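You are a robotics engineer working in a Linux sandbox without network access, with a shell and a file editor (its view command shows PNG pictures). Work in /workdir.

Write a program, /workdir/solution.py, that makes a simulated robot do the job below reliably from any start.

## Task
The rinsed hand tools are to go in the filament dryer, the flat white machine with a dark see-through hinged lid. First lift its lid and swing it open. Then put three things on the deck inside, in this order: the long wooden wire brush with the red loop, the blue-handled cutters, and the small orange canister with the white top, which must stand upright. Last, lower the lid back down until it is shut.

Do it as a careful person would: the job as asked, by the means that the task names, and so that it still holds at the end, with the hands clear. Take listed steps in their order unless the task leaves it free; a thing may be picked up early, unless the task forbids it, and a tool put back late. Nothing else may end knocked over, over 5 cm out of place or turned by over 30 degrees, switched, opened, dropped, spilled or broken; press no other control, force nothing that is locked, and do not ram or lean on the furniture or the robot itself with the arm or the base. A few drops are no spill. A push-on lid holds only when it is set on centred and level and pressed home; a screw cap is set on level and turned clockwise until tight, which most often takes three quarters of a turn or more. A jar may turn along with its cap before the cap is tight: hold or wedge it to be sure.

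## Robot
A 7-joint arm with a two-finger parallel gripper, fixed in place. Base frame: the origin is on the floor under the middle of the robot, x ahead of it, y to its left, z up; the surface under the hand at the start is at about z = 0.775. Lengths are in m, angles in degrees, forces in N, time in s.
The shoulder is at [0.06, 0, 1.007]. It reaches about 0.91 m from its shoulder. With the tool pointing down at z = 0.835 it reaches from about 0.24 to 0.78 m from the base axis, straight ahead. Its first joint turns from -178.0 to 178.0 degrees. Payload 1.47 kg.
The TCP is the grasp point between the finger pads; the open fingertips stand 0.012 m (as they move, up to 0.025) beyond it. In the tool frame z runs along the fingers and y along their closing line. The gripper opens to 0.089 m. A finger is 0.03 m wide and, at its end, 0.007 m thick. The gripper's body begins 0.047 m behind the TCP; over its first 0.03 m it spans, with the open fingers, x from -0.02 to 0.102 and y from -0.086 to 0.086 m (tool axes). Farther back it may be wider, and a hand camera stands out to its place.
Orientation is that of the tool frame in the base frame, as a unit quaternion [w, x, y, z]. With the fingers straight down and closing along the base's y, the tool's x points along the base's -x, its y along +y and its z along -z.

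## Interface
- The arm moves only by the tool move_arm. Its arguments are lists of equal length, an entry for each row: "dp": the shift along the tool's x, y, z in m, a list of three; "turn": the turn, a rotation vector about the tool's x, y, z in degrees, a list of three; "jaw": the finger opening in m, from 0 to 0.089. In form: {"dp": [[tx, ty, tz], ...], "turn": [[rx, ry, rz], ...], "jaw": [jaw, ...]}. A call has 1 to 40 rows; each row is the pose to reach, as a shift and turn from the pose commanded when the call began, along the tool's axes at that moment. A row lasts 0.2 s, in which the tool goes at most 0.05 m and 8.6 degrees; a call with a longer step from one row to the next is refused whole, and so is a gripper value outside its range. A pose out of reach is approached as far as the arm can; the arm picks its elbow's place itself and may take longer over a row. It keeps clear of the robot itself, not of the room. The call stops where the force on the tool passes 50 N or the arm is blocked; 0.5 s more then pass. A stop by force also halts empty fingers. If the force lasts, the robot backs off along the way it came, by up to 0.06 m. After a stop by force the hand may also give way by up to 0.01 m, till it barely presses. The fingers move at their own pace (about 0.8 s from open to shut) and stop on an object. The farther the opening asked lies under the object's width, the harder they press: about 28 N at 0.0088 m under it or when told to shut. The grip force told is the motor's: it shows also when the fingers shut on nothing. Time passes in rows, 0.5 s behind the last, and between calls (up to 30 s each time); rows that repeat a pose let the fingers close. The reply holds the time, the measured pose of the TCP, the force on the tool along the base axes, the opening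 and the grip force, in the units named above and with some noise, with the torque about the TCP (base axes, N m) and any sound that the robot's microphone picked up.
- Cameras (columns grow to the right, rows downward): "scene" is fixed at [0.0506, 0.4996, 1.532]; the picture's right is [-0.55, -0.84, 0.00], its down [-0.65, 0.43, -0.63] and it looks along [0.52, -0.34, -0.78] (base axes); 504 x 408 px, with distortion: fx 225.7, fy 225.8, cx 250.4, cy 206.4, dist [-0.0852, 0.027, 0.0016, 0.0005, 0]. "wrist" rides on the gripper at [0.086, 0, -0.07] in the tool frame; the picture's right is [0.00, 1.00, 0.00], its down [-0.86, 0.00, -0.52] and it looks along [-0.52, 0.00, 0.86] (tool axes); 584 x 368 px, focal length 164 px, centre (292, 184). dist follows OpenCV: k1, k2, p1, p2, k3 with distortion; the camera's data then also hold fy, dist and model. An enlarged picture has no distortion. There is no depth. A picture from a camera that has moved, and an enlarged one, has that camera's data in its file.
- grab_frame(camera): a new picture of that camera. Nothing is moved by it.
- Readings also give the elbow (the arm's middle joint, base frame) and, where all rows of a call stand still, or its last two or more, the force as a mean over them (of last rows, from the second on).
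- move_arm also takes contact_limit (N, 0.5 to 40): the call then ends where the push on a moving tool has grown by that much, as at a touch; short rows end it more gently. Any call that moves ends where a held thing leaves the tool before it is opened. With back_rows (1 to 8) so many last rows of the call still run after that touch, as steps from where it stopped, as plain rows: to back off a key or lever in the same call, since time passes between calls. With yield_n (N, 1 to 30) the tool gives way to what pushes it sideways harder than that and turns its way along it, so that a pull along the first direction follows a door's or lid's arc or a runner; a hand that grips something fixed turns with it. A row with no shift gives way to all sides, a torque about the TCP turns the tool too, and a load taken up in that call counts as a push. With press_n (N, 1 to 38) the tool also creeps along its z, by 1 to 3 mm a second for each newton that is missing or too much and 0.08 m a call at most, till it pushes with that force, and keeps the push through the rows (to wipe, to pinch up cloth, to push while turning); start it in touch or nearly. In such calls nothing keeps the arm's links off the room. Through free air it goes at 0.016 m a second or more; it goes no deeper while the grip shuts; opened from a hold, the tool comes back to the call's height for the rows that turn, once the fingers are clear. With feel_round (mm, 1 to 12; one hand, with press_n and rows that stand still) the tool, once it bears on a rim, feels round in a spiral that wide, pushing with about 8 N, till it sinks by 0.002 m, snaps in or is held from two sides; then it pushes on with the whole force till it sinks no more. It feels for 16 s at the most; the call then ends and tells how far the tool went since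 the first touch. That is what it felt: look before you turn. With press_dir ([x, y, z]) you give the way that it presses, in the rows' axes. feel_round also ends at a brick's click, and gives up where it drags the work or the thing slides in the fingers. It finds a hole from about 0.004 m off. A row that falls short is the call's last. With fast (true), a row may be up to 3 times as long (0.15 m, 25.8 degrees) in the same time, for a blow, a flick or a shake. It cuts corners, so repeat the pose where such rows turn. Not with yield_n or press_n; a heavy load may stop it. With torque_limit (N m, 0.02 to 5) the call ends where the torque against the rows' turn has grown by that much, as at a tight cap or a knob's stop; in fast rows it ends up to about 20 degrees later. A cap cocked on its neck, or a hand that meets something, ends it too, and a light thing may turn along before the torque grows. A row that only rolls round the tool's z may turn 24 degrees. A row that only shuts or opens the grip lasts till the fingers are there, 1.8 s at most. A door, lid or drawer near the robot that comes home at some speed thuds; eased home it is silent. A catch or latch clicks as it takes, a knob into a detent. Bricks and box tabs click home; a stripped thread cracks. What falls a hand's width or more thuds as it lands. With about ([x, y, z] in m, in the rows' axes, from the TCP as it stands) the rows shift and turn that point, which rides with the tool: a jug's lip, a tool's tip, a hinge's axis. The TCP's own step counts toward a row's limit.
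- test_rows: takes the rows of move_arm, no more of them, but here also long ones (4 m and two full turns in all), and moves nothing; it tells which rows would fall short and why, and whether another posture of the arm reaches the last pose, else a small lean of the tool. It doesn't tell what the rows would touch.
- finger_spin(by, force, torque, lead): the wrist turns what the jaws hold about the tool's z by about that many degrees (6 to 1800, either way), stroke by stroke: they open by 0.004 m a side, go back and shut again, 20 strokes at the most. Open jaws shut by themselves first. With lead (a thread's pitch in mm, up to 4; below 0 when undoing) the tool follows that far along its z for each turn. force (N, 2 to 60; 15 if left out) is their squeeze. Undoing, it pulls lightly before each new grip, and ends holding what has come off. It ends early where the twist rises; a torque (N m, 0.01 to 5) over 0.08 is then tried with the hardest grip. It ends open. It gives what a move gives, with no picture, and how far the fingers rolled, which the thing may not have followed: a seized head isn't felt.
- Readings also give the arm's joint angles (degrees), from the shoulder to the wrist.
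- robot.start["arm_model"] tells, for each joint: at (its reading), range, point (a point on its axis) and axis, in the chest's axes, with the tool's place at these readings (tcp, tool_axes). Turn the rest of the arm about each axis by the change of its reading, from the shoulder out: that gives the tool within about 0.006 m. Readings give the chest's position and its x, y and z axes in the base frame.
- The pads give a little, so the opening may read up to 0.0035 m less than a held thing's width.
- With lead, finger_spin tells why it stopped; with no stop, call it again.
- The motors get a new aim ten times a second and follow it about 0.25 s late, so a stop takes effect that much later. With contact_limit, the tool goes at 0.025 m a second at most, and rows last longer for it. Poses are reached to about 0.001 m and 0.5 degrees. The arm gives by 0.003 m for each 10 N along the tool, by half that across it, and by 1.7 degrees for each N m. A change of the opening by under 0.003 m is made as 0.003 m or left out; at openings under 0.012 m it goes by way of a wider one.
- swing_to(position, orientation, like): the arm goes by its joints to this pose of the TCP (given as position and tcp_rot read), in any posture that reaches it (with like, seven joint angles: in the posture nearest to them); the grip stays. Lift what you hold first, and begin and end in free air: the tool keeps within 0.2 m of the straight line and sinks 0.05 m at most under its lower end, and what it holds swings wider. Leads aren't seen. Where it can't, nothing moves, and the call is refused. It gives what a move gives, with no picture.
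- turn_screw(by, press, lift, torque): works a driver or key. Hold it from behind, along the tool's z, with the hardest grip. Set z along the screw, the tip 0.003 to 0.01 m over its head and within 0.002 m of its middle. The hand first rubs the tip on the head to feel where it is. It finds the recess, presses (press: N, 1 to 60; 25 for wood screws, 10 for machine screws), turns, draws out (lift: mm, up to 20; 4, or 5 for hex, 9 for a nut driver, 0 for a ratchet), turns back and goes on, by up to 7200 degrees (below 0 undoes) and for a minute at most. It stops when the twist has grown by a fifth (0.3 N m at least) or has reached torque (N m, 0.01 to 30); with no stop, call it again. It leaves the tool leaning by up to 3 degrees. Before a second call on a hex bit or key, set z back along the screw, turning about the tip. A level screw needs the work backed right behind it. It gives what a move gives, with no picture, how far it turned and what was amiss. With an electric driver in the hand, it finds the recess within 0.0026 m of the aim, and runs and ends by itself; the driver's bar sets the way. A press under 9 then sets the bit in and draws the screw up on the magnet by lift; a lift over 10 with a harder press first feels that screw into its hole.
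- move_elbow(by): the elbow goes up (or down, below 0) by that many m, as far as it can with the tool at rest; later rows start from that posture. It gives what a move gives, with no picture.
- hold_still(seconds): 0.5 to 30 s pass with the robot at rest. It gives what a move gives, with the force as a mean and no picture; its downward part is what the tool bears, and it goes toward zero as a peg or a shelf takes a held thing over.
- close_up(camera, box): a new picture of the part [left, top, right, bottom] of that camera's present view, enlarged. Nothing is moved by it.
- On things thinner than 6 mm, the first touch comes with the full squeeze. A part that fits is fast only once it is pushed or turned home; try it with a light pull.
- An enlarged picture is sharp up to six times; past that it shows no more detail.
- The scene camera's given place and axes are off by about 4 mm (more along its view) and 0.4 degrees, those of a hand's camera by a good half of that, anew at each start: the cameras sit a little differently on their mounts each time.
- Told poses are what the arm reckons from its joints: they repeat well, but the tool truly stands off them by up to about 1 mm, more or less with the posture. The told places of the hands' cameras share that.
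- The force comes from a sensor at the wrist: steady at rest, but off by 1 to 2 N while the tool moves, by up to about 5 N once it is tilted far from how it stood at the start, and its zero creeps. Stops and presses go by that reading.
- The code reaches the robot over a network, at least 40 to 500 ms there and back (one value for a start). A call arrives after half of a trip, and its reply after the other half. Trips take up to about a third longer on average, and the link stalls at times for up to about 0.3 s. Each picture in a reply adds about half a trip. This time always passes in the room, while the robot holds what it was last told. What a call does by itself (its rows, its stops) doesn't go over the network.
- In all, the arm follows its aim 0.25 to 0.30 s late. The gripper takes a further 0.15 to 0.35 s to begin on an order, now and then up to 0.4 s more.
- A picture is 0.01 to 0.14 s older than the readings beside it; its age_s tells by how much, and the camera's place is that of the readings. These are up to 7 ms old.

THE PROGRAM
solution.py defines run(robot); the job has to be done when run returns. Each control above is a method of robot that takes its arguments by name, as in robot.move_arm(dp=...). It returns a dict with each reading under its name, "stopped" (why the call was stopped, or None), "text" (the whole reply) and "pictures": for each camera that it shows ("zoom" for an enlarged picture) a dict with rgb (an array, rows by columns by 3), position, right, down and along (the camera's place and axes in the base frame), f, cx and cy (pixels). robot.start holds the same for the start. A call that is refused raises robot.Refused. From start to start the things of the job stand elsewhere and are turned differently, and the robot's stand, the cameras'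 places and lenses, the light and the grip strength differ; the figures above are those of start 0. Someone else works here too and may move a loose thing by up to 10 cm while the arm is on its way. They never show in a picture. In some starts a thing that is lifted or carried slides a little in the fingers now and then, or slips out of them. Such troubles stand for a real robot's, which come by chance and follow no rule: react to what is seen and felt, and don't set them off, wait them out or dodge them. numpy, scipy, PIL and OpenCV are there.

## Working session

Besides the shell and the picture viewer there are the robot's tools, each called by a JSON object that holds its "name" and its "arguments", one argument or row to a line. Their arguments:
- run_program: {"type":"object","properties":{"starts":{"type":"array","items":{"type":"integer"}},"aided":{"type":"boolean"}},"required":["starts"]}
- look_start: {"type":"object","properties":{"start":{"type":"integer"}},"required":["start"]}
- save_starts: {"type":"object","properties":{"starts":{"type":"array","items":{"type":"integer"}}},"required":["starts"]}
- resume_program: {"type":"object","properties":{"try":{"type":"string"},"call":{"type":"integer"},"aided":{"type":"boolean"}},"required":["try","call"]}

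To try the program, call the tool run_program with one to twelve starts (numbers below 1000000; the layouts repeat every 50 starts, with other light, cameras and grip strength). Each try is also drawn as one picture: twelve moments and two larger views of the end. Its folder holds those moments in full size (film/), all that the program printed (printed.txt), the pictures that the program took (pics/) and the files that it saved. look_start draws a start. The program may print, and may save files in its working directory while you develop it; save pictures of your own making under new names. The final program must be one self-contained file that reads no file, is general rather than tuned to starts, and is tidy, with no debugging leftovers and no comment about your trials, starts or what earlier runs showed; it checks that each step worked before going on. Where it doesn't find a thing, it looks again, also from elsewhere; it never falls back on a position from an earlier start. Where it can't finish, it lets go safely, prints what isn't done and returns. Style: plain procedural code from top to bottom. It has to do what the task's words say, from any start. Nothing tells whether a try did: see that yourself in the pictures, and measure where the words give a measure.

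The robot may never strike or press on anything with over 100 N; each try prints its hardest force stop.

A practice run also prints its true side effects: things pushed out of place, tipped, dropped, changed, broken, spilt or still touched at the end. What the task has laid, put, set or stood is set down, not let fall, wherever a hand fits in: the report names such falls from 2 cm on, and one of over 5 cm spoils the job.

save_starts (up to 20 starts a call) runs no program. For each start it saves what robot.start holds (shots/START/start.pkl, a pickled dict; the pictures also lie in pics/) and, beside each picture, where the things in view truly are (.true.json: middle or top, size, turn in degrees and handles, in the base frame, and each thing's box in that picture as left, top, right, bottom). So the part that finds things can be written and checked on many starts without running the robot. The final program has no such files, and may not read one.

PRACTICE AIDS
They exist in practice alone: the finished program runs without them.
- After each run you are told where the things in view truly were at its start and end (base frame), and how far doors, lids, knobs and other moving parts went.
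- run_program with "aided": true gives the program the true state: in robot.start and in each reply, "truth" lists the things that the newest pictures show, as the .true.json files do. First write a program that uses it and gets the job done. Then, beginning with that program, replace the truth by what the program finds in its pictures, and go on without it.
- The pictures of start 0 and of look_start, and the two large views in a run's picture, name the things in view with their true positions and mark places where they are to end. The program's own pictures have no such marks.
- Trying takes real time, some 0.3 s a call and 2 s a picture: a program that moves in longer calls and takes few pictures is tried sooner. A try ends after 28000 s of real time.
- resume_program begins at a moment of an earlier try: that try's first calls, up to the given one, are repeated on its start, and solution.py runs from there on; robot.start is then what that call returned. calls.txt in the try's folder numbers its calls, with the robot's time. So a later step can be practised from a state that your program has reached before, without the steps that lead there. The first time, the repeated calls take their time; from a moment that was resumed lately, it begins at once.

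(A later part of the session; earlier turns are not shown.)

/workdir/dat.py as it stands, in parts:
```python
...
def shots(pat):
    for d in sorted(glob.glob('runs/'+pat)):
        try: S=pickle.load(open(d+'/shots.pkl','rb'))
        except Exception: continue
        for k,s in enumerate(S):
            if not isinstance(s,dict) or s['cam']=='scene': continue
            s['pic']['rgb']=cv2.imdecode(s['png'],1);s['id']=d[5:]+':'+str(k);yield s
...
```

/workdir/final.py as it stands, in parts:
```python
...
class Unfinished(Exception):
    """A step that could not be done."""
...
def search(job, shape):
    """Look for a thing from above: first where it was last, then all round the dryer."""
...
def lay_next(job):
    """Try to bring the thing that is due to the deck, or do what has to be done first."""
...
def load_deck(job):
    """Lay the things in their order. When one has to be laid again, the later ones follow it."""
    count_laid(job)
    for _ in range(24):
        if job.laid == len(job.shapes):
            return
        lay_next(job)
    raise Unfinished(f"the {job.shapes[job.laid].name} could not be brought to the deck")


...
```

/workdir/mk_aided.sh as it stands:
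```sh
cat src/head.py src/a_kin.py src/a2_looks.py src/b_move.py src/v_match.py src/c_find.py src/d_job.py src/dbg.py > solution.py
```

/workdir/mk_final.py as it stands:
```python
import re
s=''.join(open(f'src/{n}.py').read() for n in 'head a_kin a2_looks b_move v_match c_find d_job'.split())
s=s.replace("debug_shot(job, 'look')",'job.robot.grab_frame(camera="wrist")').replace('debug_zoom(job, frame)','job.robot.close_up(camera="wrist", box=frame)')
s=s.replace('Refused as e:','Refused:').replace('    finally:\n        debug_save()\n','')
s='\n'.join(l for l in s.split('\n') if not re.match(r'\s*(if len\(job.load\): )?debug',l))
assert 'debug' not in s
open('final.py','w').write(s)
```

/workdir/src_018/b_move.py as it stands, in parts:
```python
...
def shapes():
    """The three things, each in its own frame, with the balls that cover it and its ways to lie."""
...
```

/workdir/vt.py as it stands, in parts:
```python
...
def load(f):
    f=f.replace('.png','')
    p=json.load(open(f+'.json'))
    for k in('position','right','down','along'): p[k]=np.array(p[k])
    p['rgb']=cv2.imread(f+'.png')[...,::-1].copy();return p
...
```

```bash
cd /workdir && sed -n 159,172p runs/031_start113/log.txt | cut -c1-220; sed -n 140,156p runs/031_start113/calls.txt | cut -c1-200; cat src/dbg.py
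```

```text
pick cutters [  3. 180.  30.   0.   0.   0.   0.] [ 18.7971 -10.4659   0.     148.2447 -45.5441  41.6813 106.3616] 0.038 1.5803089714895222
shot 18 sight #144
   cutters 1.00 rest 0 at [ 0.0982  0.2383 -0.047 ] yaw 102 | true [ 0.1004  0.238  -0.047 ] tilt 0 ERR 2mm 0deg
 308.3 #147 down [-0.0001  0.0002  0.0105] | p [0.4527, 0.0535, 0.8142] F [-0.4, 0.0, 1.2] w 0.0375 q [15, 0, 2, 149, -58, 34, 119] lid 86.2 [0.335, -0.191, 0.832] stopped in row 6: the force on the tool changed by as mu
 308.3 #147 pick failed | p [0.4527, 0.0535, 0.8142] F [-0.4, 0.0, 1.2] w 0.0375 q [15, 0, 2, 149, -58, 34, 119] lid 86.2 [0.335, -0.191, 0.832] stopped in row 6: the force on the tool changed by as much as was aske
   swing off [-4. -0.  3.  0.  1. -1. -1.] at [ 26. -22.   0. 124. -15.  77.  89.]
shot 19 overview #153
   brush none | true [0.1416 0.0002 0.007 ] tilt 1
   cutters 0.99 rest 0 at [ 0.101   0.2739 -0.047 ] yaw 135 | true [ 0.1045  0.2755 -0.047 ] tilt 0 ERR 4mm 0deg
   canister none | true [ 0.4888  0.3218 -0.026 ] tilt 0
   swing off [ 3.  0. -4. -0.  0.  0. -0.] at [ 11.   3.   0. 128.   6.  58.  27.]
pick cutters [  3. 180. -10.   0.   0.   0.   0.] [ 10.831    2.9835   0.     127.7627   5.8772  58.0759  26.5215] 0.038 1.37851992507755
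shot 20 sight #155
   cutters 1.00 rest 0 at [ 0.1026  0.2751 -0.047 ] yaw 136 | true [ 0.1045  0.2755 -0.047 ] tilt 0 ERR 2mm 1deg
140 293.1 s grab_frame
141 300.3 s swing_to
142 302.3 s swing_to
143 302.4 s grab_frame
144 304.8 s move_arm
145 305.6 s move_arm
146 308.3 s move_arm
147 309.5 s move_arm
148 311.3 s move_arm
149 312.7 s move_arm
150 313.9 s swing_to
151 315.1 s swing_to
152 315.2 s grab_frame
153 323.7 s swing_to
154 323.7 s grab_frame
155 326.1 s move_arm
156 326.9 s move_arm


import pickle, time
np.set_printoptions(precision=4, suppress=True, linewidth=200)
SHOTS = []
TRUE = {}
LOG = []
def debug(*a): LOG.append(' '.join(str(x) for x in a).replace('np.float64', '').replace('np.float32', '').replace('array', ''))
def debug_truth(reply):
    for t in reply.get('truth', []): TRUE[t['name']] = t
def debug_state(job, tag):
    r = job.reply; debug_truth(r); L = TRUE.get('filament dryer lid', {})
    extra = [v for k, v in r.items() if k.startswith('out of') or 'sound' in k or 'hear' in k]
    debug(f"{r['clock']:6.1f} #{job.robot._n} {tag} | p {r['position']} F {r['wrist_force']} w {r['gripper_width']} q {np.round(r['joint angles']).astype(int).tolist()} lid {L.get('now')} {L.get('pivot')}", (r['stopped'] or '')[:70], *extra)
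def debug_swing(job, q):
    if np.abs(job.q - q).max() > 3: debug('   swing off', np.round(job.q - q), 'at', np.round(q))
def debug_keep(job, tag, reply):
    debug_truth(reply)
    for cam, p in reply['pictures'].items():
        if cam == 'scene': continue
        SHOTS.append(dict(tag=tag, cam=cam, pic={k: v for k, v in p.items() if k != 'rgb'}, png=cv2.imencode('.png', p['rgb'])[1], truth=reply.get('truth'), all=dict(TRUE), jaw=reply.get('gripper_width', job.reply['gripper_width']), q=job.q, dryer=job.dryer and (job.dryer.p, job.dryer.R)))
def debug_shot(job, tag):
    import sys; tag = sys._getframe(2).f_code.co_name; r = job.robot.grab_frame(camera='wrist'); debug_keep(job, tag, r); debug(f'shot {len(SHOTS) - 1} {tag} #{job.robot._n}'); return r
def debug_zoom(job, frame):
    r = job.robot.close_up(camera='wrist', box=frame); debug_keep(job, 'zoom', r); debug(f'shot {len(SHOTS) - 1} zoom #{job.robot._n}'); return r
def debug_placed(job, shape, spot):
    t = job.seen.get(shape.name)
    debug('   placed', shape.name, t and (job.dryer.R.T @ (t.p - spot), 'wall', wall_gap(job, shape, t.p[None], t.R[None])))
def debug_save(): pickle.dump(SHOTS, open('shots.pkl', 'wb')); open('log.txt', 'w').write('\n'.join(LOG) + '\n')
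NAMES = dict(brush='brass brush', cutters='flush cutters', canister='spent desiccant canister')
def true_pose(name, t):
    c = np.array(t['centre'])
    if name == 'canister': return c, np.eye(3)
    R = turn(UP, t['yaw'] + 90)
    return c + R @ ((0, 0.004, -0.005) if name == 'brush' else (0, 0.021, 0)), R
def true_dryer(L):
    a = np.array(L['axis']); p = np.array(L['pivot'])
    return SimpleNamespace(p=np.array([p[0], p[1], BENCH + HINGE_HEIGHT]), R=turn(UP, np.degrees(np.arctan2(a[0], -a[1]))))
def debug_dryer(job):
    L = TRUE.get('filament dryer lid')
    if L:
        t = true_dryer(L); debug(f'   dryer err {t.R.T @ (job.dryer.p - t.p)} yaw {yaw_of(job.dryer.R):.2f} lid {L["now"]}')
def debug_found(job, shape, thing):
    t = TRUE.get(NAMES[shape.name]); o = f'   {shape.name} '
    if thing: o += f'{thing.score:.2f}{' LEANS %d' % np.degrees(np.arccos(thing.R[2] @ thing.rest.axes[2] * .99999)) if thing.leans else ''} rest {[r is thing.rest for r in shape.rests].index(True)} at {job.dryer.R.T @ (thing.p - job.dryer.p)} yaw {thing.yaw:.0f}'
    else: o += 'none'
    if t:
        p, R = true_pose(shape.name, t)
        o += f' | true {job.dryer.R.T @ (p - job.dryer.p)} tilt {t["tilt"]}'
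        if thing: o += f' ERR {np.linalg.norm((thing.p - p)[:2]) * 1000:.0f}mm {0 if thing.rest.is_round else wrap(thing.yaw - yaw_of(R)):.0f}deg'
    debug(o)
```

```bash
cd /workdir && cat > cf.py <<'E'
import pickle, cv2, numpy as np, sys
from types import SimpleNamespace
S = pickle.load(open('runs/031_start113/shots.pkl','rb'))
out=[]
for i in (18,20,22,24):
    s=S[i]; im=cv2.imdecode(s['png'],1); p=s['pic']
    t=s['all']['flush cutters']; c=np.array(t['centre']); yaw=np.radians(t['yaw']+90)
    ax=np.array([p['right'],p['down'],p['along']]).T
    u,v=np.meshgrid(np.linspace(-.08,.09,510),np.linspace(.08,-.08,480))
    P=c+np.stack([u*np.cos(yaw)-v*np.sin(yaw),u*np.sin(yaw)+v*np.cos(yaw),0*u+.003],-1)
    L=(P-p['position'])@ax
    out.append(cv2.remap(im,(p['cx']-.5+p['f']*L[...,0]/L[...,2]).astype('f'),(p['cy']-.5+p['f']*L[...,1]/L[...,2]).astype('f'),cv2.INTER_CUBIC)[...,::-1])
cv2.imwrite('v/cf.png',np.vstack([np.hstack(out[:2]),np.hstack(out[2:])]))
E
python3 cf.py
```

```text
(no output)
```

View /workdir/v/cf.png

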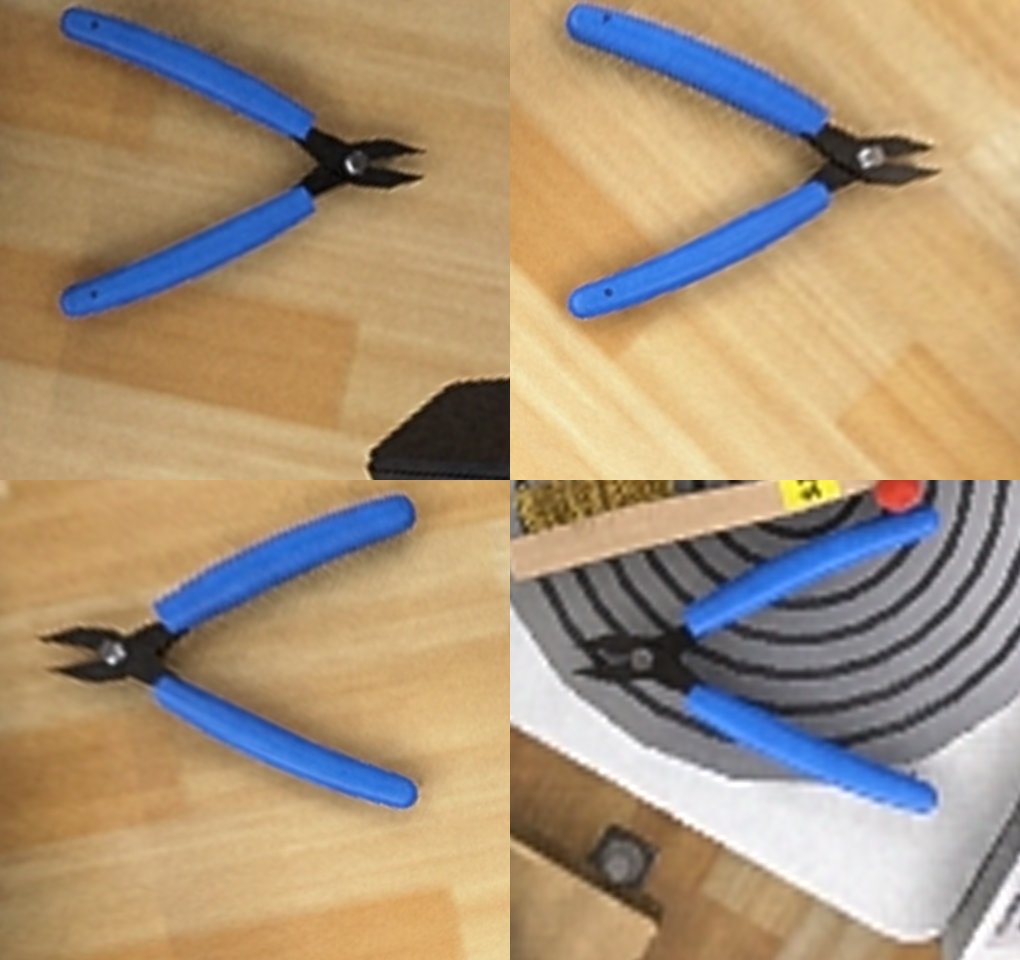

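```bash
cd /workdir && for d in runs/*; do [ -f $d/log.txt ] || continue; grep -q "^stunt" $d/log.txt && continue; echo $d; done > /tmp/plain.txt; wc -l /tmp/plain.txt; python3 - <<'E'
import re
from collections import Counter
C=Counter(); flips=[]
for d in open('/tmp/plain.txt').read().split():
    cur=None; ev=set()
    for l in open(d+'/log.txt'):
        m=re.match(r'pick (\w+) \[',l)
        if m: cur=m[1]; C['pick '+cur]+=1
        m=re.search(r'#(\d+)',l)
        if ('left the' in l or 'not carried' in l) and m:
            if (cur,int(m[1])//3) not in ev: ev.add((cur,int(m[1])//3)); C['slip '+str(cur)]+=1; print(d,cur,l[:130].strip())
        if re.match(r'\s+cutters .* tilt 1[0-9][0-9]',l): flips.append(d)
print(C, set(flips))
E
```

```text
74 /tmp/plain.txt
runs/012_start1 canister 169.3 #85 pick failed | p [0.3736, 0.5437, 0.8692] F [1.3, -0.9, -1.7] w 0.0216 q [80, 38, -18, 83, -10, 62, 98] lid 87.0 [0.336,
runs/012_start15 brush 95.9 #46 not carried | p [0.4437, 0.5689, 0.9522] F [0.6, -0.2, -0.5] w 0.0 q [70, 48, -35, 57, 38, 80, -36] lid 89.3 [0.407, 0.
runs/012_start2 brush 84.4 #41 pick failed | p [0.3351, 0.6803, 0.9008] F [-0.7, -0.2, 0.1] w 0.0 q [91, 70, -75, 59, 96, 89, -101] lid 86.7 [0.336, 0
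runs/013_start0 brush 172.4 #86 pick failed | p [0.4043, 0.6762, 0.8667] F [-0.3, -0.4, 0.0] w 0.0 q [82, 75, -73, 52, 100, 84, -106] lid 82.4 [0.407,
runs/014_start6 cutters 149.7 #62 not carried | p [0.5415, 0.5771, 0.8986] F [-1.2, 0.4, -0.4] w 0.0 q [83, 58, -56, 72, 63, 52, -26] lid 82.8 [0.371, 0.
runs/014_start6 cutters 204.8 #92 pick failed | p [0.5224, 0.5459, 0.8493] F [-0.4, -0.2, 0.9] w 0.0 q [85, 68, -56, 58, 22, 64, 83] lid 82.8 [0.371, 0.1
runs/014_start6 canister 274.4 #125 pick failed | p [0.2867, 0.5945, 0.8691] F [-0.8, -0.3, -0.2] w 0.0048 q [74, 34, 1, 89, -24, 54, 88] lid 82.1 [0.371,
runs/014_start8 brush 92.3 #46 pick failed | p [0.3329, 0.6796, 0.9341] F [0.3, 0.2, 0.4] w 0.0 q [89, 70, -80, 47, 88, 92, -91] lid 89.3 [0.336, 0.21
runs/014_start8 brush 116.8 #62 pick failed | p [0.3652, 0.6847, 0.8642] F [0.5, 0.8, 0.0] w 0.0 q [90, 73, -73, 54, 85, 79, -70] lid 86.0 [0.337, 0.20
runs/015_start17 canister 199.4 #80 pick failed | p [0.2184, 0.5316, 0.8703] F [0.5, -0.5, -0.2] w 0.0071 q [67, 36, 3, 81, 8, 80, 27] lid 86.4 [0.371, 0.1
runs/015_start20 brush 90.5 #41 not carried | p [0.6085, -0.0156, 0.9472] F [-0.3, -2.5, 0.2] w 0.0 q [13, 20, -14, 94, -1, 70, 9] lid 85.3 [0.335, -0.
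runs/015_start21 brush 106.0 #52 not carried | p [0.5045, 0.3507, 0.9514] F [0.3, -0.5, -0.2] w 0.0 q [51, 20, -12, 94, -4, 67, 49] lid 86.9 [0.406, 0.1
runs/015_start22 brush 109.6 #54 not carried | p [0.5636, -0.0185, 0.9451] F [-0.3, 0.3, 0.2] w 0.0 q [13, 8, -12, 111, -9, 62, 62] lid 87.2 [0.335, -0.
runs/016_start20 brush 137.5 #68 pick failed | p [0.7171, 0.2184, 0.8887] F [-0.3, 0.1, 0.2] w 0.0 q [23, 41, -17, 78, 47, 58, -90] lid 86.8 [0.335, -0.
runs/016_start21 canister 242.1 #129 not carried | p [0.6339, 0.5699, 1.0254] F [0.0, -0.7, 1.7] w 0.0129 q [69, 54, -45, 54, 33, 45, 57] lid 88.1 [0.406,
runs/016_start22 brush 131.3 #67 drawn | p [0.7475, 0.2313, 0.8193] F [-0.2, 0.2, 1.0] w 0.0 q [43, 72, -55, 48, 43, 72, 82] lid 89.4 [0.336, -0.09, 0.8
runs/016_start31 brush 83.8 #37 gripped | p [0.3715, 0.7101, 0.8137] F [0.2, -0.3, 1.4] w 0.0 q [83, 68, -39, 50, 47, 55, 94] lid 89.3 [0.442, 0.174, 0
runs/018_start50 brush 128.9 #67 not carried | p [0.2655, 0.6636, 0.926] F [3.0, 0.6, -1.2] w 0.0 q [90, 54, -18, 49, -14, 79, 96] lid 89.3 [0.407, 0.21
runs/018_start51 brush 95.2 #42 drawn | p [0.3094, 0.7048, 0.8131] F [-0.9, -0.3, -1.9] w 0.0137 q [94, 79, -74, 59, 103, 82, -102] lid 89.6 [0.336, 0.
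runs/018_start55 cutters 179.0 #86 pick failed | p [0.3118, 0.4701, 0.857] F [-0.1, 0.1, 0.4] w 0.0 q [61, 26, 2, 99, -4, 64, -11] lid 86.8 [0.406, 0.139,
runs/018_start60 brush 129.1 #56 not carried | p [0.5924, 0.1642, 0.9289] F [0.5, -0.3, -0.1] w 0.0 q [23, 22, 2, 96, -22, 69, 112] lid 89.5 [0.286, -0.
runs/018_start65 brush 132.8 #64 lowered 0.0102 | p [0.5047, 0.236, 0.8688] F [0.2, 0.0, 0.2] w 0.0 q [35, 21, 0, 106, -18, 66, 134] lid 86.5 [0.406, 0.
runs/018_start65 cutters 189.5 #95 pick failed | p [0.2128, 0.2983, 0.8688] F [0.2, -0.1, 0.0] w 0.0 q [60, 7, 4, 125, -3, 78, -4] lid 84.7 [0.406, 0.139,
runs/018_start65 cutters 214.8 #108 pick failed | p [0.2122, 0.2757, 0.848] F [0.2, -0.6, -0.4] w 0.0 q [37, -28, 27, 165, 26, 33, -29] lid 84.7 [0.406, 0
runs/021_start78 brush 123.4 #51 not carried | p [0.5861, -0.246, 0.8905] F [0.6, -0.3, 0.4] w 0.0 q [-14, 26, -5, 96, -20, 61, 105] lid 89.4 [0.286, -0
runs/021_start80 cutters 208.4 #107 not carried | p [0.6565, -0.3661, 0.8923] F [-0.6, 0.4, -0.7] w 0.0 q [-8, 51, -38, 66, 27, 64, 16] lid 87.3 [0.245, -
runs/021_start82 brush 105.2 #52 gripped | p [0.2979, 0.713, 0.8146] F [-0.2, 0.0, 1.2] w 0.0 q [81, 56, -15, 66, 20, 42, -74] lid 89.3 [0.372, 0.173, 0
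runs/023_start64 brush 182.0 #86 pick failed | p [0.3762, 0.7046, 0.8933] F [0.2, -0.1, 0.2] w 0.0 q [82, 74, -73, 45, 98, 84, -100] lid 89.5 [0.406, 0.
runs/023_start64 brush 215.0 #103 pick failed | p [0.4203, 0.7051, 0.8545] F [0.2, 0.0, 0.5] w 0.0 q [86, 68, -54, 58, 74, 53, -51] lid 89.5 [0.406, 0.2
runs/023_start68 brush 143.2 #60 not carried | p [0.4554, 0.5459, 0.8943] F [0.0, -0.2, 0.1] w 0.0 q [93, 41, -47, 92, 32, 42, -5] lid 88.8 [0.406, 0.13
runs/023_start80 cutters 95.6 #46 not carried | p [0.5333, -0.3399, 0.8834] F [-0.4, 0.1, -0.3] w 0.0 q [1, 27, -39, 105, 12, 47, 39] lid 89.2 [0.245, -0
runs/023_start80 brush 172.9 #83 pick failed | p [0.7422, -0.3497, 0.8911] F [0.0, 0.6, -0.5] w 0.0 q [-10, 66, -56, 53, 80, 73, -89] lid 89.2 [0.245, -
runs/023_start80 brush 201.9 #98 pick failed | p [0.7319, -0.3452, 0.8549] F [-0.2, 0.1, -0.8] w 0.0 q [-13, 60, -35, 56, 50, 60, -75] lid 89.2 [0.245,
runs/023_start80 brush 227.9 #112 pick failed | p [0.7288, -0.3486, 0.8478] F [0.0, 0.3, -0.7] w 0.0 q [-12, 59, -35, 60, 50, 57, -71] lid 89.2 [0.245,
runs/023_start80 canister 349.0 #178 not carried | p [0.5686, -0.3167, 0.8913] F [-0.2, 0.1, 0.9] w 0.0128 q [-17, 46, -2, 67, -32, 89, 126] lid 85.6 [0.24
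runs/023_start80 canister 376.2 #190 pick failed | p [0.5956, -0.2895, 0.8782] F [-0.4, 0.2, 0.4] w 0.0295 q [-22, 39, 0, 77, -18, 74, -57] lid 85.6 [0.244
runs/023_start80 canister 403.8 #204 pick failed | p [0.5914, -0.2968, 0.8889] F [0.1, 0.4, 0.1] w 0.0281 q [-18, 40, -1, 74, -27, 79, -59] lid 85.6 [0.244
runs/023_start80 canister 431.3 #218 not carried | p [0.5902, -0.2965, 0.8885] F [0.1, 0.7, -0.6] w 0.0448 q [-18, 40, -1, 75, -27, 79, -58] lid 85.6 [0.24
runs/023_start80 canister 499.2 #251 not carried | p [0.5899, -0.297, 0.8883] F [-0.1, 0.3, -0.4] w 0.0448 q [-19, 40, 0, 75, -28, 79, -58] lid 85.6 [0.244
runs/023_start80 canister 566.8 #284 pick failed | p [0.5916, -0.2982, 0.8892] F [-0.4, 0.3, 0.4] w 0.0308 q [-19, 40, -1, 74, -27, 79, -58] lid 85.6 [0.24
runs/023_start80 canister 621.1 #308 pick failed | p [0.5878, -0.2891, 0.8708] F [-0.4, 0.2, 0.0] w 0.0151 q [-18, 40, -1, 78, -28, 77, -57] lid 85.6 [0.24
runs/023_start80 canister 675.0 #332 not carried | p [0.5891, -0.2901, 0.889] F [-0.3, 0.4, 0.2] w 0.0448 q [-18, 39, 0, 76, -28, 79, -58] lid 85.6 [0.244,
runs/023_start80 canister 743.1 #365 not carried | p [0.5899, -0.2913, 0.8887] F [-0.3, 0.2, 0.0] w 0.0448 q [-18, 40, -1, 76, -27, 79, -58] lid 85.6 [0.24
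runs/023_start80 canister 813.5 #398 not carried | p [0.5901, -0.2922, 0.8885] F [-0.2, -0.1, -0.3] w 0.0448 q [-18, 40, -2, 75, -27, 79, -58] lid 85.6 [0.
runs/023_start80 canister 883.2 #431 not carried | p [0.5908, -0.2923, 0.8888] F [-0.4, 0.3, -0.1] w 0.0448 q [-18, 40, -1, 75, -27, 79, -58] lid 85.6 [0.2
runs/023_start80 canister 952.9 #464 not carried | p [0.5921, -0.2932, 0.8888] F [-0.3, 0.0, -0.8] w 0.0448 q [-18, 40, -1, 74, -27, 79, -58] lid 85.6 [0.2
runs/023_start80 canister 1040.7 #507 not carried | p [0.593, -0.2929, 0.8884] F [-0.2, -0.3, -0.9] w 0.0448 q [-18, 41, -1, 74, -27, 79, -58] lid 85.6 [0.2
runs/023_start80 canister 1112.8 #540 not carried | p [0.5937, -0.2934, 0.8882] F [-0.3, -0.1, -1.1] w 0.0448 q [-18, 41, 0, 74, -28, 80, -58] lid 85.6 [0.2
runs/023_start80 canister 1183.7 #573 not carried | p [0.5939, -0.2936, 0.8886] F [0.0, -0.4, -0.9] w 0.0448 q [-18, 41, -2, 74, -27, 79, -59] lid 85.6 [0.2
runs/023_start80 canister 1253.9 #606 not carried | p [0.5939, -0.2953, 0.8884] F [-0.1, 0.4, -0.4] w 0.0448 q [-18, 41, -1, 73, -27, 80, -58] lid 85.6 [0.2
runs/024_start80 brush 182.2 #94 not carried | p [0.3473, -0.4696, 0.9031] F [0.2, -0.2, 0.3] w 0.0 q [-47, 34, -2, 81, -21, 86, 136] lid 89.2 [0.245, -
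Counter({'pick brush': 176, 'pick canister': 98, 'pick cutters': 90, 'slip brush': 24, 'slip canister': 20, 'slip cutters': 7}) set()
```

```bash
cd /workdir && cat ed.py && python3 - <<'E'
s=open('src/d_job.py').read()
old='''    for _ in range(24):
        if job.laid == len(job.shapes):
            return
        lay_next(job)
    raise Unfinished(f"the {job.shapes[job.laid].name} could not be brought to the deck")
'''
new='''    attempts = 24
    while job.laid < len(job.shapes):
        if not attempts:
            raise Unfinished(f"the {job.shapes[job.laid].name} could not be brought to the deck")
        lay_next(job)
        attempts -= 1
'''
assert old in s
open('src/d_job.py','w').write(s.replace(old,new))
E
python3 mk_final.py && cp final.py solution.py && python3 -c "import solution" && grep -n "debug\|truth\|pickle\|open(" solution.py; awk 'length>110' solution.py | wc -l
```

```text
def sub(f,*pairs):
    s=open(f).read()
    for a,b in zip(pairs[::2],pairs[1::2]):
        assert a in s,(f,a); s=s.replace(a,b)
    open(f,'w').write(s)
def cut(f,a,b,new):
    s=open(f).read();i=s.index(a);j=s.index(b,i) if b else len(s);open(f,'w').write(s[:i]+new+s[j:])
0
```

{"name": "run_program", "arguments": {
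  "starts": [203,207,209,214,217,223,226,230,231,235,237,239]
}}

```text
start 203: the program ran to its end; ended at 307 s after 138 calls; force stops 0; side effects: none; picture: runs/032_start203/film.png
truly, at the start (base frame, m): filament dryer lid middle [0.537, 0.268, 0.888], turned to -0.0 degrees (shut 0.0, open 100.0); brass brush middle [0.339, 0.755, 0.788], turned 45.0 degrees; flush cutters middle [0.409, 0.442, 0.78], turned -153.0 degrees; spent desiccant canister middle [0.485, 0.609, 0.801], turned -38.0 degrees; isopropyl bottle cap middle [0.163, 0.463, 0.928], turned 136.0 degrees
truly, at the end (base frame, m): filament dryer lid middle [0.537, 0.267, 0.888], turned to -0.0 degrees (shut 0.0, open 100.0); filament dryer middle [0.548, 0.278, 0.808], turned 135.0 degrees; filament dryer heat dial middle [0.67, 0.352, 0.824], turned to 0.0 degrees (shut 0.0, open 120.0); filament dryer plug middle [0.339, 0.212, 0.83], turned 39.0 degrees; filament dryer power switch middle [0.717, 0.315, 0.822], turned to -0.0 degrees (shut 0.0, open 44.0); filament dryer cord middle [0.443, 0.108, 0.79]; isopropyl bottle cap middle [0.163, 0.463, 0.928], turned 136.0 degrees; untrimmed phone stand middle [0.771, 0.389, 0.815], turned 135.0 degrees
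truly, parts that move: filament dryer lid turns from 0 (shut) to 100 (open) degrees: -0 at the start, -0 to 89.6 on the way, -0 at the end; flush cutters handle turns from 0 (shut) to 19 (open) degrees: -0 at the start, -0 to -0 on the way, -0 at the end; filament dryer heat dial turns from 0 (shut) to 120 (open) degrees: 0 at the start, 0 to 0 on the way, 0 at the end; winder take up turntable turns from 0 (shut) to 360 (open) degrees: -0 at the start, -0 to -0 on the way, -0 at the end; filament dryer power switch turns from 0 (shut) to 44 (open) degrees: -0 at the start, -0 to -0 on the way, -0 at the end; filament dryer start button slides from 0 (shut) to 4 (open) mm: -0 at the start, -0 to -0 on the way, -0 at the end; spool winder crank turns from 0 (shut) to 360 (open) degrees: -0 at the start, -0 to -0 on the way, -0 at the end
Done: the three things are in the dryer and its lid is shut.

start 207: the program ran to its end; ended at 290 s after 147 calls; force stops 0; side effects: none; picture: runs/032_start207/film.png
truly, at the start (base frame, m): filament dryer lid middle [0.47, -0.09, 0.888], turned to -0.0 degrees (shut 0.0, open 100.0); brass brush middle [0.673, 0.394, 0.788], turned 0.0 degrees; flush cutters middle [0.537, 0.175, 0.78], turned 74.0 degrees; spent desiccant canister middle [0.773, 0.115, 0.801], turned 74.0 degrees; isopropyl bottle cap middle [0.343, 0.312, 0.928], turned 91.0 degrees; isopropyl bottle middle [0.343, 0.312, 0.854], turned 91.0 degrees
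truly, at the end (base frame, m): filament dryer lid middle [0.47, -0.09, 0.888], turned to -0.0 degrees (shut 0.0, open 100.0); filament dryer middle [0.484, -0.09, 0.808], turned 90.0 degrees; filament dryer heat dial middle [0.623, -0.125, 0.824], turned to 0.0 degrees (shut 0.0, open 120.0); filament dryer power switch middle [0.63, -0.184, 0.822], turned to -0.0 degrees (shut 0.0, open 44.0); filament dryer plug middle [0.29, 0.01, 0.83], turned -6.0 degrees; untrimmed phone stand middle [0.72, -0.17, 0.815], turned 90.0 degrees; filament dryer cord middle [0.29, -0.137, 0.79]
truly, parts that move: filament dryer lid turns from 0 (shut) to 100 (open) degrees: -0 at the start, -0 to 89.3 on the way, -0 at the end; flush cutters handle turns from 0 (shut) to 19 (open) degrees: -0 at the start, -0 to -0 on the way, -0 at the end; winder take up turntable turns from 0 (shut) to 360 (open) degrees: -0 at the start, -0 to -0 on the way, -0 at the end; spool winder crank turns from 0 (shut) to 360 (open) degrees: -0 at the start, -0 to -0 on the way, -0 at the end; filament dryer heat dial turns from 0 (shut) to 120 (open) degrees: 0 at the start, 0 to 0 on the way, 0 at the end; filament dryer power switch turns from 0 (shut) to 44 (open) degrees: -0 at the start, -0 to -0 on the way, -0 at the end; winder supply turntable turns from 0 (shut) to 360 (open) degrees: 0 at the start, 0 to 0 on the way, 0 at the end; filament dryer start button slides from 0 (shut) to 4 (open) mm: -0 at the start, -0 to -0 on the way, -0 at the end
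Done: the three things are in the dryer and its lid is shut.

start 209: the program ran to its end; ended at 338 s after 173 calls; force stops 0; side effects: none; picture: runs/032_start209/film.png
truly, at the start (base frame, m): filament dryer lid middle [0.466, 0.268, 0.888], turned to -0.0 degrees (shut 0.0, open 100.0); brass brush middle [0.269, 0.755, 0.788], turned 45.0 degrees; flush cutters middle [0.299, 0.578, 0.78], turned 108.0 degrees; spent desiccant canister middle [0.553, 0.663, 0.801], turned -138.0 degrees; filament dryer plug middle [0.269, 0.212, 0.83], turned 39.0 degrees; filament dryer cord middle [0.372, 0.108, 0.79]
truly, at the end (base frame, m): filament dryer lid middle [0.466, 0.269, 0.888], turned to -0.0 degrees (shut 0.0, open 100.0); filament dryer middle [0.477, 0.279, 0.808], turned 135.0 degrees; filament dryer heat dial middle [0.6, 0.352, 0.824], turned to 0.0 degrees (shut 0.0, open 120.0); filament dryer power switch middle [0.646, 0.315, 0.822], turned to -0.0 degrees (shut 0.0, open 44.0); filament dryer plug middle [0.269, 0.212, 0.83], turned 39.0 degrees; untrimmed phone stand middle [0.7, 0.389, 0.815], turned 135.0 degrees; filament dryer cord middle [0.372, 0.108, 0.79]; isopropyl bottle cap middle [0.093, 0.463, 0.928], turned 136.0 degrees
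truly, parts that move: filament dryer lid turns from 0 (shut) to 100 (open) degrees: -0 at the start, -0 to 89.3 on the way, -0 at the end; winder take up turntable turns from 0 (shut) to 360 (open) degrees: -0 at the start, -0 to -0 on the way, -0 at the end; spool winder crank turns from 0 (shut) to 360 (open) degrees: -0 at the start, -0 to -0 on the way, -0 at the end; filament dryer heat dial turns from 0 (shut) to 120 (open) degrees: 0 at the start, 0 to 0 on the way, 0 at the end; filament dryer power switch turns from 0 (shut) to 44 (open) degrees: -0 at the start, -0 to -0 on the way, -0 at the end; flush cutters handle turns from 0 (shut) to 19 (open) degrees: -0 at the start, -0 to -0 on the way, -0 at the end; filament dryer start button slides from 0 (shut) to 4 (open) mm: -0 at the start, -0 to -0 on the way, -0 at the end; winder supply turntable turns from 0 (shut) to 360 (open) degrees: 0 at the start, 0 to 0 on the way, 0 at the end
Done: the three things are in the dryer and its lid is shut.

start 214: the program ran to its end; ended at 307 s after 168 calls; force stops 0; side effects: none; picture: runs/032_start214/film.png
truly, at the start (base frame, m): filament dryer lid middle [0.502, 0.304, 0.888], turned to -0.0 degrees (shut 0.0, open 100.0); brass brush middle [0.304, 0.79, 0.788], turned 45.0 degrees; flush cutters middle [0.285, 0.557, 0.78], turned -64.0 degrees; spent desiccant canister middle [0.437, 0.67, 0.801], turned -9.0 degrees; isopropyl bottle cap middle [0.128, 0.499, 0.928], turned 136.0 degrees
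truly, at the end (base frame, m): filament dryer lid middle [0.502, 0.304, 0.888], turned to -0.0 degrees (shut 0.0, open 100.0); filament dryer middle [0.512, 0.314, 0.808], turned 135.0 degrees; filament dryer heat dial middle [0.635, 0.387, 0.824], turned to 0.0 degrees (shut 0.0, open 120.0); filament dryer plug middle [0.304, 0.247, 0.83], turned 39.0 degrees; filament dryer power switch middle [0.682, 0.35, 0.822], turned to -0.0 degrees (shut 0.0, open 44.0); filament dryer cord middle [0.408, 0.144, 0.79]; isopropyl bottle cap middle [0.128, 0.499, 0.928], turned 136.0 degrees; untrimmed phone stand middle [0.735, 0.424, 0.815], turned 135.0 degrees
truly, parts that move: filament dryer lid turns from 0 (shut) to 100 (open) degrees: -0 at the start, -0 to 89.3 on the way, -0 at the end; winder take up turntable turns from 0 (shut) to 360 (open) degrees: -0 at the start, -0 to -0 on the way, -0 at the end; filament dryer heat dial turns from 0 (shut) to 120 (open) degrees: 0 at the start, 0 to 0 on the way, 0 at the end; filament dryer power switch turns from 0 (shut) to 44 (open) degrees: -0 at the start, -0 to -0 on the way, -0 at the end; flush cutters handle turns from 0 (shut) to 19 (open) degrees: -0 at the start, -0 to -0 on the way, -0 at the end; filament dryer start button slides from 0 (shut) to 4 (open) mm: -0 at the start, -0 to -0 on the way, -0 at the end
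Done: the three things are in the dryer and its lid is shut.

start 217: the program ran to its end; ended at 410 s after 175 calls; force stops 0; side effects: cutters tipped; picture: runs/032_start217/film.png
truly, at the start (base frame, m): filament dryer lid middle [0.466, 0.268, 0.888], turned to -0.0 degrees (shut 0.0, open 100.0); brass brush middle [0.269, 0.755, 0.788], turned 45.0 degrees; flush cutters middle [0.42, 0.566, 0.78], turned -13.0 degrees; spent desiccant canister middle [0.22, 0.532, 0.801], turned 57.0 degrees; isopropyl bottle cap middle [0.093, 0.463, 0.928], turned 136.0 degrees
truly, at the end (base frame, m): filament dryer lid middle [0.468, 0.266, 0.888], turned to -0.0 degrees (shut 0.0, open 100.0); flush cutters middle [0.404, 0.32, 0.832], turned 148.0 degrees; spent desiccant canister middle [0.534, 0.263, 0.852], turned 114.0 degrees; flush cutters handle middle [0.438, 0.279, 0.832], turned to -0.0 degrees (shut 0.0, open 19.0); filament dryer middle [0.479, 0.276, 0.808], turned 135.0 degrees; filament dryer heat dial middle [0.602, 0.348, 0.824], turned to 0.0 degrees (shut 0.0, open 120.0); filament dryer power switch middle [0.649, 0.311, 0.822], turned to -0.0 degrees (shut 0.0, open 44.0); empty spool middle [0.625, 0.011, 0.836], turned 55.0 degrees; filament dryer cord middle [0.372, 0.107, 0.79]; filament dryer plug middle [0.269, 0.212, 0.83], turned 39.0 degrees; untrimmed phone stand middle [0.7, 0.389, 0.815], turned 135.0 degrees; winder take up turntable middle [0.625, 0.011, 0.8], turned to -0.0 degrees (shut 0.0, open 360.0); purple filament spool middle [0.806, 0.233, 0.808], turned 45.0 degrees; spool winder crank middle [0.836, 0.058, 0.894], turned to -0.0 degrees (shut 0.0, open 360.0)
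truly, parts that move: filament dryer lid turns from 0 (shut) to 100 (open) degrees: -0 at the start, -0 to 89.3 on the way, -0 at the end; filament dryer heat dial turns from 0 (shut) to 120 (open) degrees: 0 at the start, 0 to 0 on the way, 0 at the end; winder take up turntable turns from 0 (shut) to 360 (open) degrees: -0 at the start, -0 to -0 on the way, -0 at the end; spool winder crank turns from 0 (shut) to 360 (open) degrees: -0 at the start, -0 to -0 on the way, -0 at the end; filament dryer power switch turns from 0 (shut) to 44 (open) degrees: -0 at the start, -0 to -0 on the way, -0 at the end; flush cutters handle turns from 0 (shut) to 19 (open) degrees: -0 at the start, -0 to -0 on the way, -0 at the end; filament dryer start button slides from 0 (shut) to 4 (open) mm: -0 at the start, -0 to -0 on the way, -0 at the end
Done: the three things are in the dryer and its lid is shut.

start 223: the program ran to its end; ended at 287 s after 137 calls; force stops 0; side effects: none; picture: runs/032_start223/film.png
truly, at the start (base frame, m): filament dryer lid middle [0.47, -0.14, 0.888], turned to -0.0 degrees (shut 0.0, open 100.0); brass brush middle [0.673, 0.344, 0.788], turned 0.0 degrees; flush cutters middle [0.704, 0.077, 0.78], turned -114.0 degrees; spent desiccant canister middle [0.845, 0.187, 0.801], turned -152.0 degrees; isopropyl bottle cap middle [0.343, 0.262, 0.928], turned 91.0 degrees
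truly, at the end (base frame, m): filament dryer lid middle [0.47, -0.14, 0.888], turned to -0.0 degrees (shut 0.0, open 100.0); filament dryer middle [0.485, -0.14, 0.808], turned 90.0 degrees; filament dryer heat dial middle [0.623, -0.176, 0.824], turned to 0.0 degrees (shut 0.0, open 120.0); filament dryer power switch middle [0.63, -0.234, 0.822], turned to -0.0 degrees (shut 0.0, open 44.0); filament dryer plug middle [0.29, -0.04, 0.83], turned -6.0 degrees; untrimmed phone stand middle [0.72, -0.22, 0.815], turned 90.0 degrees; filament dryer cord middle [0.29, -0.187, 0.79]
truly, parts that move: filament dryer lid turns from 0 (shut) to 100 (open) degrees: -0 at the start, -0 to 89.3 on the way, -0 at the end; winder take up turntable turns from 0 (shut) to 360 (open) degrees: -0 at the start, -0 to -0 on the way, -0 at the end; spool winder crank turns from 0 (shut) to 360 (open) degrees: -0 at the start, -0 to -0 on the way, -0 at the end; filament dryer heat dial turns from 0 (shut) to 120 (open) degrees: 0 at the start, 0 to 0 on the way, 0 at the end; filament dryer power switch turns from 0 (shut) to 44 (open) degrees: -0 at the start, -0 to -0 on the way, -0 at the end; flush cutters handle turns from 0 (shut) to 19 (open) degrees: -0 at the start, -0 to -0 on the way, -0 at the end; filament dryer start button slides from 0 (shut) to 4 (open) mm: -0 at the start, -0 to -0 on the way, -0 at the end
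Done: the three things are in the dryer and its lid is shut.

start 226: the program ran to its end; ended at 354 s after 157 calls; force stops 0; side effects: none; picture: runs/032_start226/film.png
truly, at the start (base frame, m): filament dryer lid middle [0.431, 0.304, 0.888], turned to -0.0 degrees (shut 0.0, open 100.0); brass brush middle [0.233, 0.79, 0.788], turned 45.0 degrees; flush cutters middle [0.273, 0.562, 0.78], turned -99.0 degrees; spent desiccant canister middle [0.438, 0.593, 0.801], turned -74.0 degrees; filament dryer plug middle [0.233, 0.247, 0.83], turned 39.0 degrees; filament dryer cord middle [0.337, 0.143, 0.79]; filament dryer middle [0.442, 0.314, 0.808], turned 135.0 degrees
truly, at the end (base frame, m): filament dryer lid middle [0.431, 0.304, 0.888], turned to -0.0 degrees (shut 0.0, open 100.0); filament dryer middle [0.442, 0.315, 0.808], turned 135.0 degrees; filament dryer heat dial middle [0.565, 0.387, 0.824], turned to 0.0 degrees (shut 0.0, open 120.0); filament dryer power switch middle [0.611, 0.35, 0.822], turned to -0.0 degrees (shut 0.0, open 44.0); filament dryer plug middle [0.233, 0.247, 0.83], turned 39.0 degrees; untrimmed phone stand middle [0.665, 0.424, 0.815], turned 135.0 degrees; filament dryer cord middle [0.337, 0.144, 0.79]; isopropyl bottle cap middle [0.057, 0.498, 0.928], turned 136.0 degrees
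truly, parts that move: filament dryer lid turns from 0 (shut) to 100 (open) degrees: -0 at the start, -0 to 89.4 on the way, -0 at the end; filament dryer heat dial turns from 0 (shut) to 120 (open) degrees: 0 at the start, 0 to 0 on the way, 0 at the end; winder take up turntable turns from 0 (shut) to 360 (open) degrees: -0 at the start, -0 to -0 on the way, -0 at the end; spool winder crank turns from 0 (shut) to 360 (open) degrees: -0 at the start, -0 to -0 on the way, -0 at the end; filament dryer power switch turns from 0 (shut) to 44 (open) degrees: -0 at the start, -0 to -0 on the way, -0 at the end; flush cutters handle turns from 0 (shut) to 19 (open) degrees: -0 at the start, -0 to -0 on the way, -0 at the end; filament dryer start button slides from 0 (shut) to 4 (open) mm: -0 at the start, -0 to -0 on the way, -0 at the end
Done: the three things are in the dryer and its lid is shut.

start 230: the program ran to its end; ended at 298 s after 164 calls; force stops 0; side effects: none; picture: runs/032_start230/film.png
truly, at the start (base frame, m): filament dryer lid middle [0.339, -0.466, 0.888], turned to -0.0 degrees (shut 0.0, open 100.0); brass brush middle [0.825, -0.269, 0.788], turned -45.0 degrees; flush cutters middle [0.708, -0.409, 0.78], turned -88.0 degrees; spent desiccant canister middle [0.562, -0.303, 0.801], turned 81.0 degrees
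truly, at the end (base frame, m): filament dryer lid middle [0.339, -0.466, 0.888], turned to -0.0 degrees (shut 0.0, open 100.0); filament dryer middle [0.349, -0.477, 0.808], turned 45.0 degrees; filament dryer heat dial middle [0.422, -0.6, 0.824], turned to 0.0 degrees (shut 0.0, open 120.0); filament dryer plug middle [0.283, -0.269, 0.83], turned -51.0 degrees; filament dryer power switch middle [0.386, -0.646, 0.822], turned to -0.0 degrees (shut 0.0, open 44.0); filament dryer cord middle [0.179, -0.372, 0.79]; isopropyl bottle cap middle [0.534, -0.093, 0.928], turned 46.0 degrees; untrimmed phone stand middle [0.46, -0.7, 0.815], turned 45.0 degrees
truly, parts that move: filament dryer lid turns from 0 (shut) to 100 (open) degrees: -0 at the start, -0 to 89.1 on the way, -0 at the end; filament dryer start button slides from 0 (shut) to 4 (open) mm: -0 at the start, -0 to -0 on the way, -0 at the end; filament dryer heat dial turns from 0 (shut) to 120 (open) degrees: 0 at the start, 0 to 0 on the way, 0 at the end; filament dryer power switch turns from 0 (shut) to 44 (open) degrees: -0 at the start, -0 to -0 on the way, -0 at the end; winder take up turntable turns from 0 (shut) to 360 (open) degrees: -0 at the start, -0 to -0 on the way, -0 at the end; flush cutters handle turns from 0 (shut) to 19 (open) degrees: -0 at the start, -0 to -0 on the way, -0 at the end; spool winder crank turns from 0 (shut) to 360 (open) degrees: -0 at the start, -0 to -0 on the way, -0 at the end
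Done: the three things are in the dryer and its lid is shut.

start 231: the program ran to its end; ended at 278 s after 144 calls; force stops 0; side effects: none; picture: runs/032_start231/film.png
truly, at the start (base frame, m): filament dryer lid middle [0.537, 0.268, 0.888], turned to -0.0 degrees (shut 0.0, open 100.0); brass brush middle [0.339, 0.755, 0.788], turned 45.0 degrees; flush cutters middle [0.366, 0.508, 0.78], turned -46.0 degrees; spent desiccant canister middle [0.353, 0.613, 0.801], turned -112.0 degrees; isopropyl bottle cap middle [0.163, 0.463, 0.928], turned 136.0 degrees
truly, at the end (base frame, m): filament dryer lid middle [0.537, 0.268, 0.888], turned to -0.0 degrees (shut 0.0, open 100.0); filament dryer middle [0.548, 0.279, 0.808], turned 135.0 degrees; filament dryer heat dial middle [0.671, 0.352, 0.824], turned to 0.0 degrees (shut 0.0, open 120.0); filament dryer plug middle [0.339, 0.212, 0.83], turned 39.0 degrees; filament dryer power switch middle [0.717, 0.315, 0.822], turned to -0.0 degrees (shut 0.0, open 44.0); filament dryer cord middle [0.443, 0.108, 0.79]; isopropyl bottle cap middle [0.163, 0.463, 0.928], turned 136.0 degrees; untrimmed phone stand middle [0.771, 0.389, 0.815], turned 135.0 degrees
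truly, parts that move: filament dryer lid turns from 0 (shut) to 100 (open) degrees: -0 at the start, -0 to 89.3 on the way, -0 at the end; winder take up turntable turns from 0 (shut) to 360 (open) degrees: -0 at the start, -0 to -0 on the way, -0 at the end; flush cutters handle turns from 0 (shut) to 19 (open) degrees: -0 at the start, -0 to -0 on the way, -0 at the end; filament dryer heat dial turns from 0 (shut) to 120 (open) degrees: 0 at the start, 0 to 0 on the way, 0 at the end; filament dryer power switch turns from 0 (shut) to 44 (open) degrees: -0 at the start, -0 to -0 on the way, -0 at the end; filament dryer start button slides from 0 (shut) to 4 (open) mm: -0 at the start, -0 to -0 on the way, -0 at the end; spool winder crank turns from 0 (shut) to 360 (open) degrees: -0 at the start, -0 to -0 on the way, -0 at the end
Done: the three things are in the dryer and its lid is shut.

start 235: the program ran to its end; ended at 315 s after 160 calls; force stops 0; side effects: none; picture: runs/032_start235/film.png
truly, at the start (base frame, m): filament dryer lid middle [0.431, 0.304, 0.888], turned to -0.0 degrees (shut 0.0, open 100.0); brass brush middle [0.233, 0.79, 0.788], turned 45.0 degrees; flush cutters middle [0.281, 0.49, 0.78], turned -88.0 degrees; spent desiccant canister middle [0.361, 0.601, 0.801], turned -178.0 degrees; isopropyl bottle cap middle [0.057, 0.498, 0.928], turned 136.0 degrees; filament dryer plug middle [0.233, 0.247, 0.83], turned 39.0 degrees; isopropyl bottle middle [0.057, 0.498, 0.854], turned 136.0 degrees
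truly, at the end (base frame, m): filament dryer lid middle [0.431, 0.304, 0.888], turned to -0.0 degrees (shut 0.0, open 100.0); filament dryer middle [0.442, 0.315, 0.808], turned 135.0 degrees; filament dryer heat dial middle [0.565, 0.387, 0.824], turned to 0.0 degrees (shut 0.0, open 120.0); filament dryer power switch middle [0.611, 0.35, 0.822], turned to -0.0 degrees (shut 0.0, open 44.0); filament dryer plug middle [0.233, 0.247, 0.83], turned 39.0 degrees; untrimmed phone stand middle [0.665, 0.424, 0.815], turned 135.0 degrees; filament dryer cord middle [0.337, 0.144, 0.79]; isopropyl bottle cap middle [0.057, 0.498, 0.928], turned 136.0 degrees
truly, parts that move: filament dryer lid turns from 0 (shut) to 100 (open) degrees: -0 at the start, -0 to 89.4 on the way, -0 at the end; filament dryer heat dial turns from 0 (shut) to 120 (open) degrees: 0 at the start, 0 to 0 on the way, 0 at the end; flush cutters handle turns from 0 (shut) to 19 (open) degrees: -0 at the start, -0 to -0 on the way, -0 at the end; winder take up turntable turns from 0 (shut) to 360 (open) degrees: -0 at the start, -0 to -0 on the way, -0 at the end; spool winder crank turns from 0 (shut) to 360 (open) degrees: -0 at the start, -0 to -0 on the way, -0 at the end; filament dryer power switch turns from 0 (shut) to 44 (open) degrees: -0 at the start, -0 to -0 on the way, -0 at the end; filament dryer start button slides from 0 (shut) to 4 (open) mm: -0 at the start, -0 to -0 on the way, -0 at the end
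Done: the three things are in the dryer and its lid is shut.

start 237: the program ran to its end; ended at 406 s after 159 calls; force stops 0; side effects: none; picture: runs/032_start237/film.png
truly, at the start (base frame, m): filament dryer lid middle [0.42, -0.24, 0.888], turned to -0.0 degrees (shut 0.0, open 100.0); brass brush middle [0.623, 0.244, 0.788], turned 0.0 degrees; flush cutters middle [0.438, 0.07, 0.78], turned 42.0 degrees; spent desiccant canister middle [0.748, 0.099, 0.801], turned -117.0 degrees; isopropyl bottle cap middle [0.293, 0.162, 0.928], turned 91.0 degrees; isopropyl bottle middle [0.293, 0.162, 0.854], turned 91.0 degrees
truly, at the end (base frame, m): filament dryer lid middle [0.419, -0.24, 0.888], turned to -0.0 degrees (shut 0.0, open 100.0); filament dryer middle [0.434, -0.24, 0.808], turned 90.0 degrees; filament dryer heat dial middle [0.573, -0.275, 0.824], turned to 0.0 degrees (shut 0.0, open 120.0); filament dryer power switch middle [0.58, -0.334, 0.822], turned to -0.0 degrees (shut 0.0, open 44.0); filament dryer plug middle [0.24, -0.14, 0.83], turned -6.0 degrees; untrimmed phone stand middle [0.67, -0.32, 0.815], turned 90.0 degrees; filament dryer cord middle [0.24, -0.287, 0.79]; empty spool middle [0.35, -0.534, 0.836], turned 10.0 degrees
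truly, parts that move: filament dryer lid turns from 0 (shut) to 100 (open) degrees: -0 at the start, -0 to 89.4 on the way, -0 at the end; flush cutters handle turns from 0 (shut) to 19 (open) degrees: -0 at the start, -0 to -0 on the way, -0 at the end; winder take up turntable turns from 0 (shut) to 360 (open) degrees: -0 at the start, -0 to -0 on the way, -0 at the end; spool winder crank turns from 0 (shut) to 360 (open) degrees: -0 at the start, -0 to -0 on the way, -0 at the end; filament dryer heat dial turns from 0 (shut) to 120 (open) degrees: 0 at the start, 0 to 0 on the way, 0 at the end; filament dryer power switch turns from 0 (shut) to 44 (open) degrees: -0 at the start, -0 to -0 on the way, -0 at the end; filament dryer start button slides from 0 (shut) to 4 (open) mm: -0 at the start, -0 to -0 on the way, -0 at the end
Done: the three things are in the dryer and its lid is shut.

start 239: the program ran to its end; ended at 273 s after 138 calls; force stops 0; side effects: none; picture: runs/032_start239/film.png
truly, at the start (base frame, m): filament dryer lid middle [0.502, 0.233, 0.888], turned to -0.0 degrees (shut 0.0, open 100.0); brass brush middle [0.304, 0.719, 0.788], turned 45.0 degrees; flush cutters middle [0.357, 0.476, 0.78], turned 18.0 degrees; spent desiccant canister middle [0.511, 0.703, 0.801], turned 67.0 degrees
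truly, at the end (base frame, m): filament dryer lid middle [0.502, 0.233, 0.888], turned to -0.0 degrees (shut 0.0, open 100.0); filament dryer middle [0.512, 0.244, 0.808], turned 135.0 degrees; filament dryer heat dial middle [0.635, 0.316, 0.824], turned to 0.0 degrees (shut 0.0, open 120.0); filament dryer power switch middle [0.682, 0.28, 0.822], turned to -0.0 degrees (shut 0.0, open 44.0); filament dryer plug middle [0.304, 0.177, 0.83], turned 39.0 degrees; untrimmed phone stand middle [0.735, 0.353, 0.815], turned 135.0 degrees; filament dryer cord middle [0.408, 0.073, 0.79]; isopropyl bottle cap middle [0.128, 0.428, 0.928], turned 136.0 degrees
truly, parts that move: filament dryer lid turns from 0 (shut) to 100 (open) degrees: -0 at the start, -0 to 89.1 on the way, -0 at the end; winder take up turntable turns from 0 (shut) to 360 (open) degrees: -0 at the start, -0 to -0 on the way, -0 at the end; spool winder crank turns from 0 (shut) to 360 (open) degrees: -0 at the start, -0 to -0 on the way, -0 at the end; filament dryer heat dial turns from 0 (shut) to 120 (open) degrees: 0 at the start, 0 to 0 on the way, 0 at the end; filament dryer power switch turns from 0 (shut) to 44 (open) degrees: -0 at the start, -0 to -0 on the way, -0 at the end; flush cutters handle turns from 0 (shut) to 19 (open) degrees: -0 at the start, -0 to -0 on the way, -0 at the end; filament dryer start button slides from 0 (shut) to 4 (open) mm: -0 at the start, -0 to -0 on the way, -0 at the end
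Done: the three things are in the dryer and its lid is shut.
```

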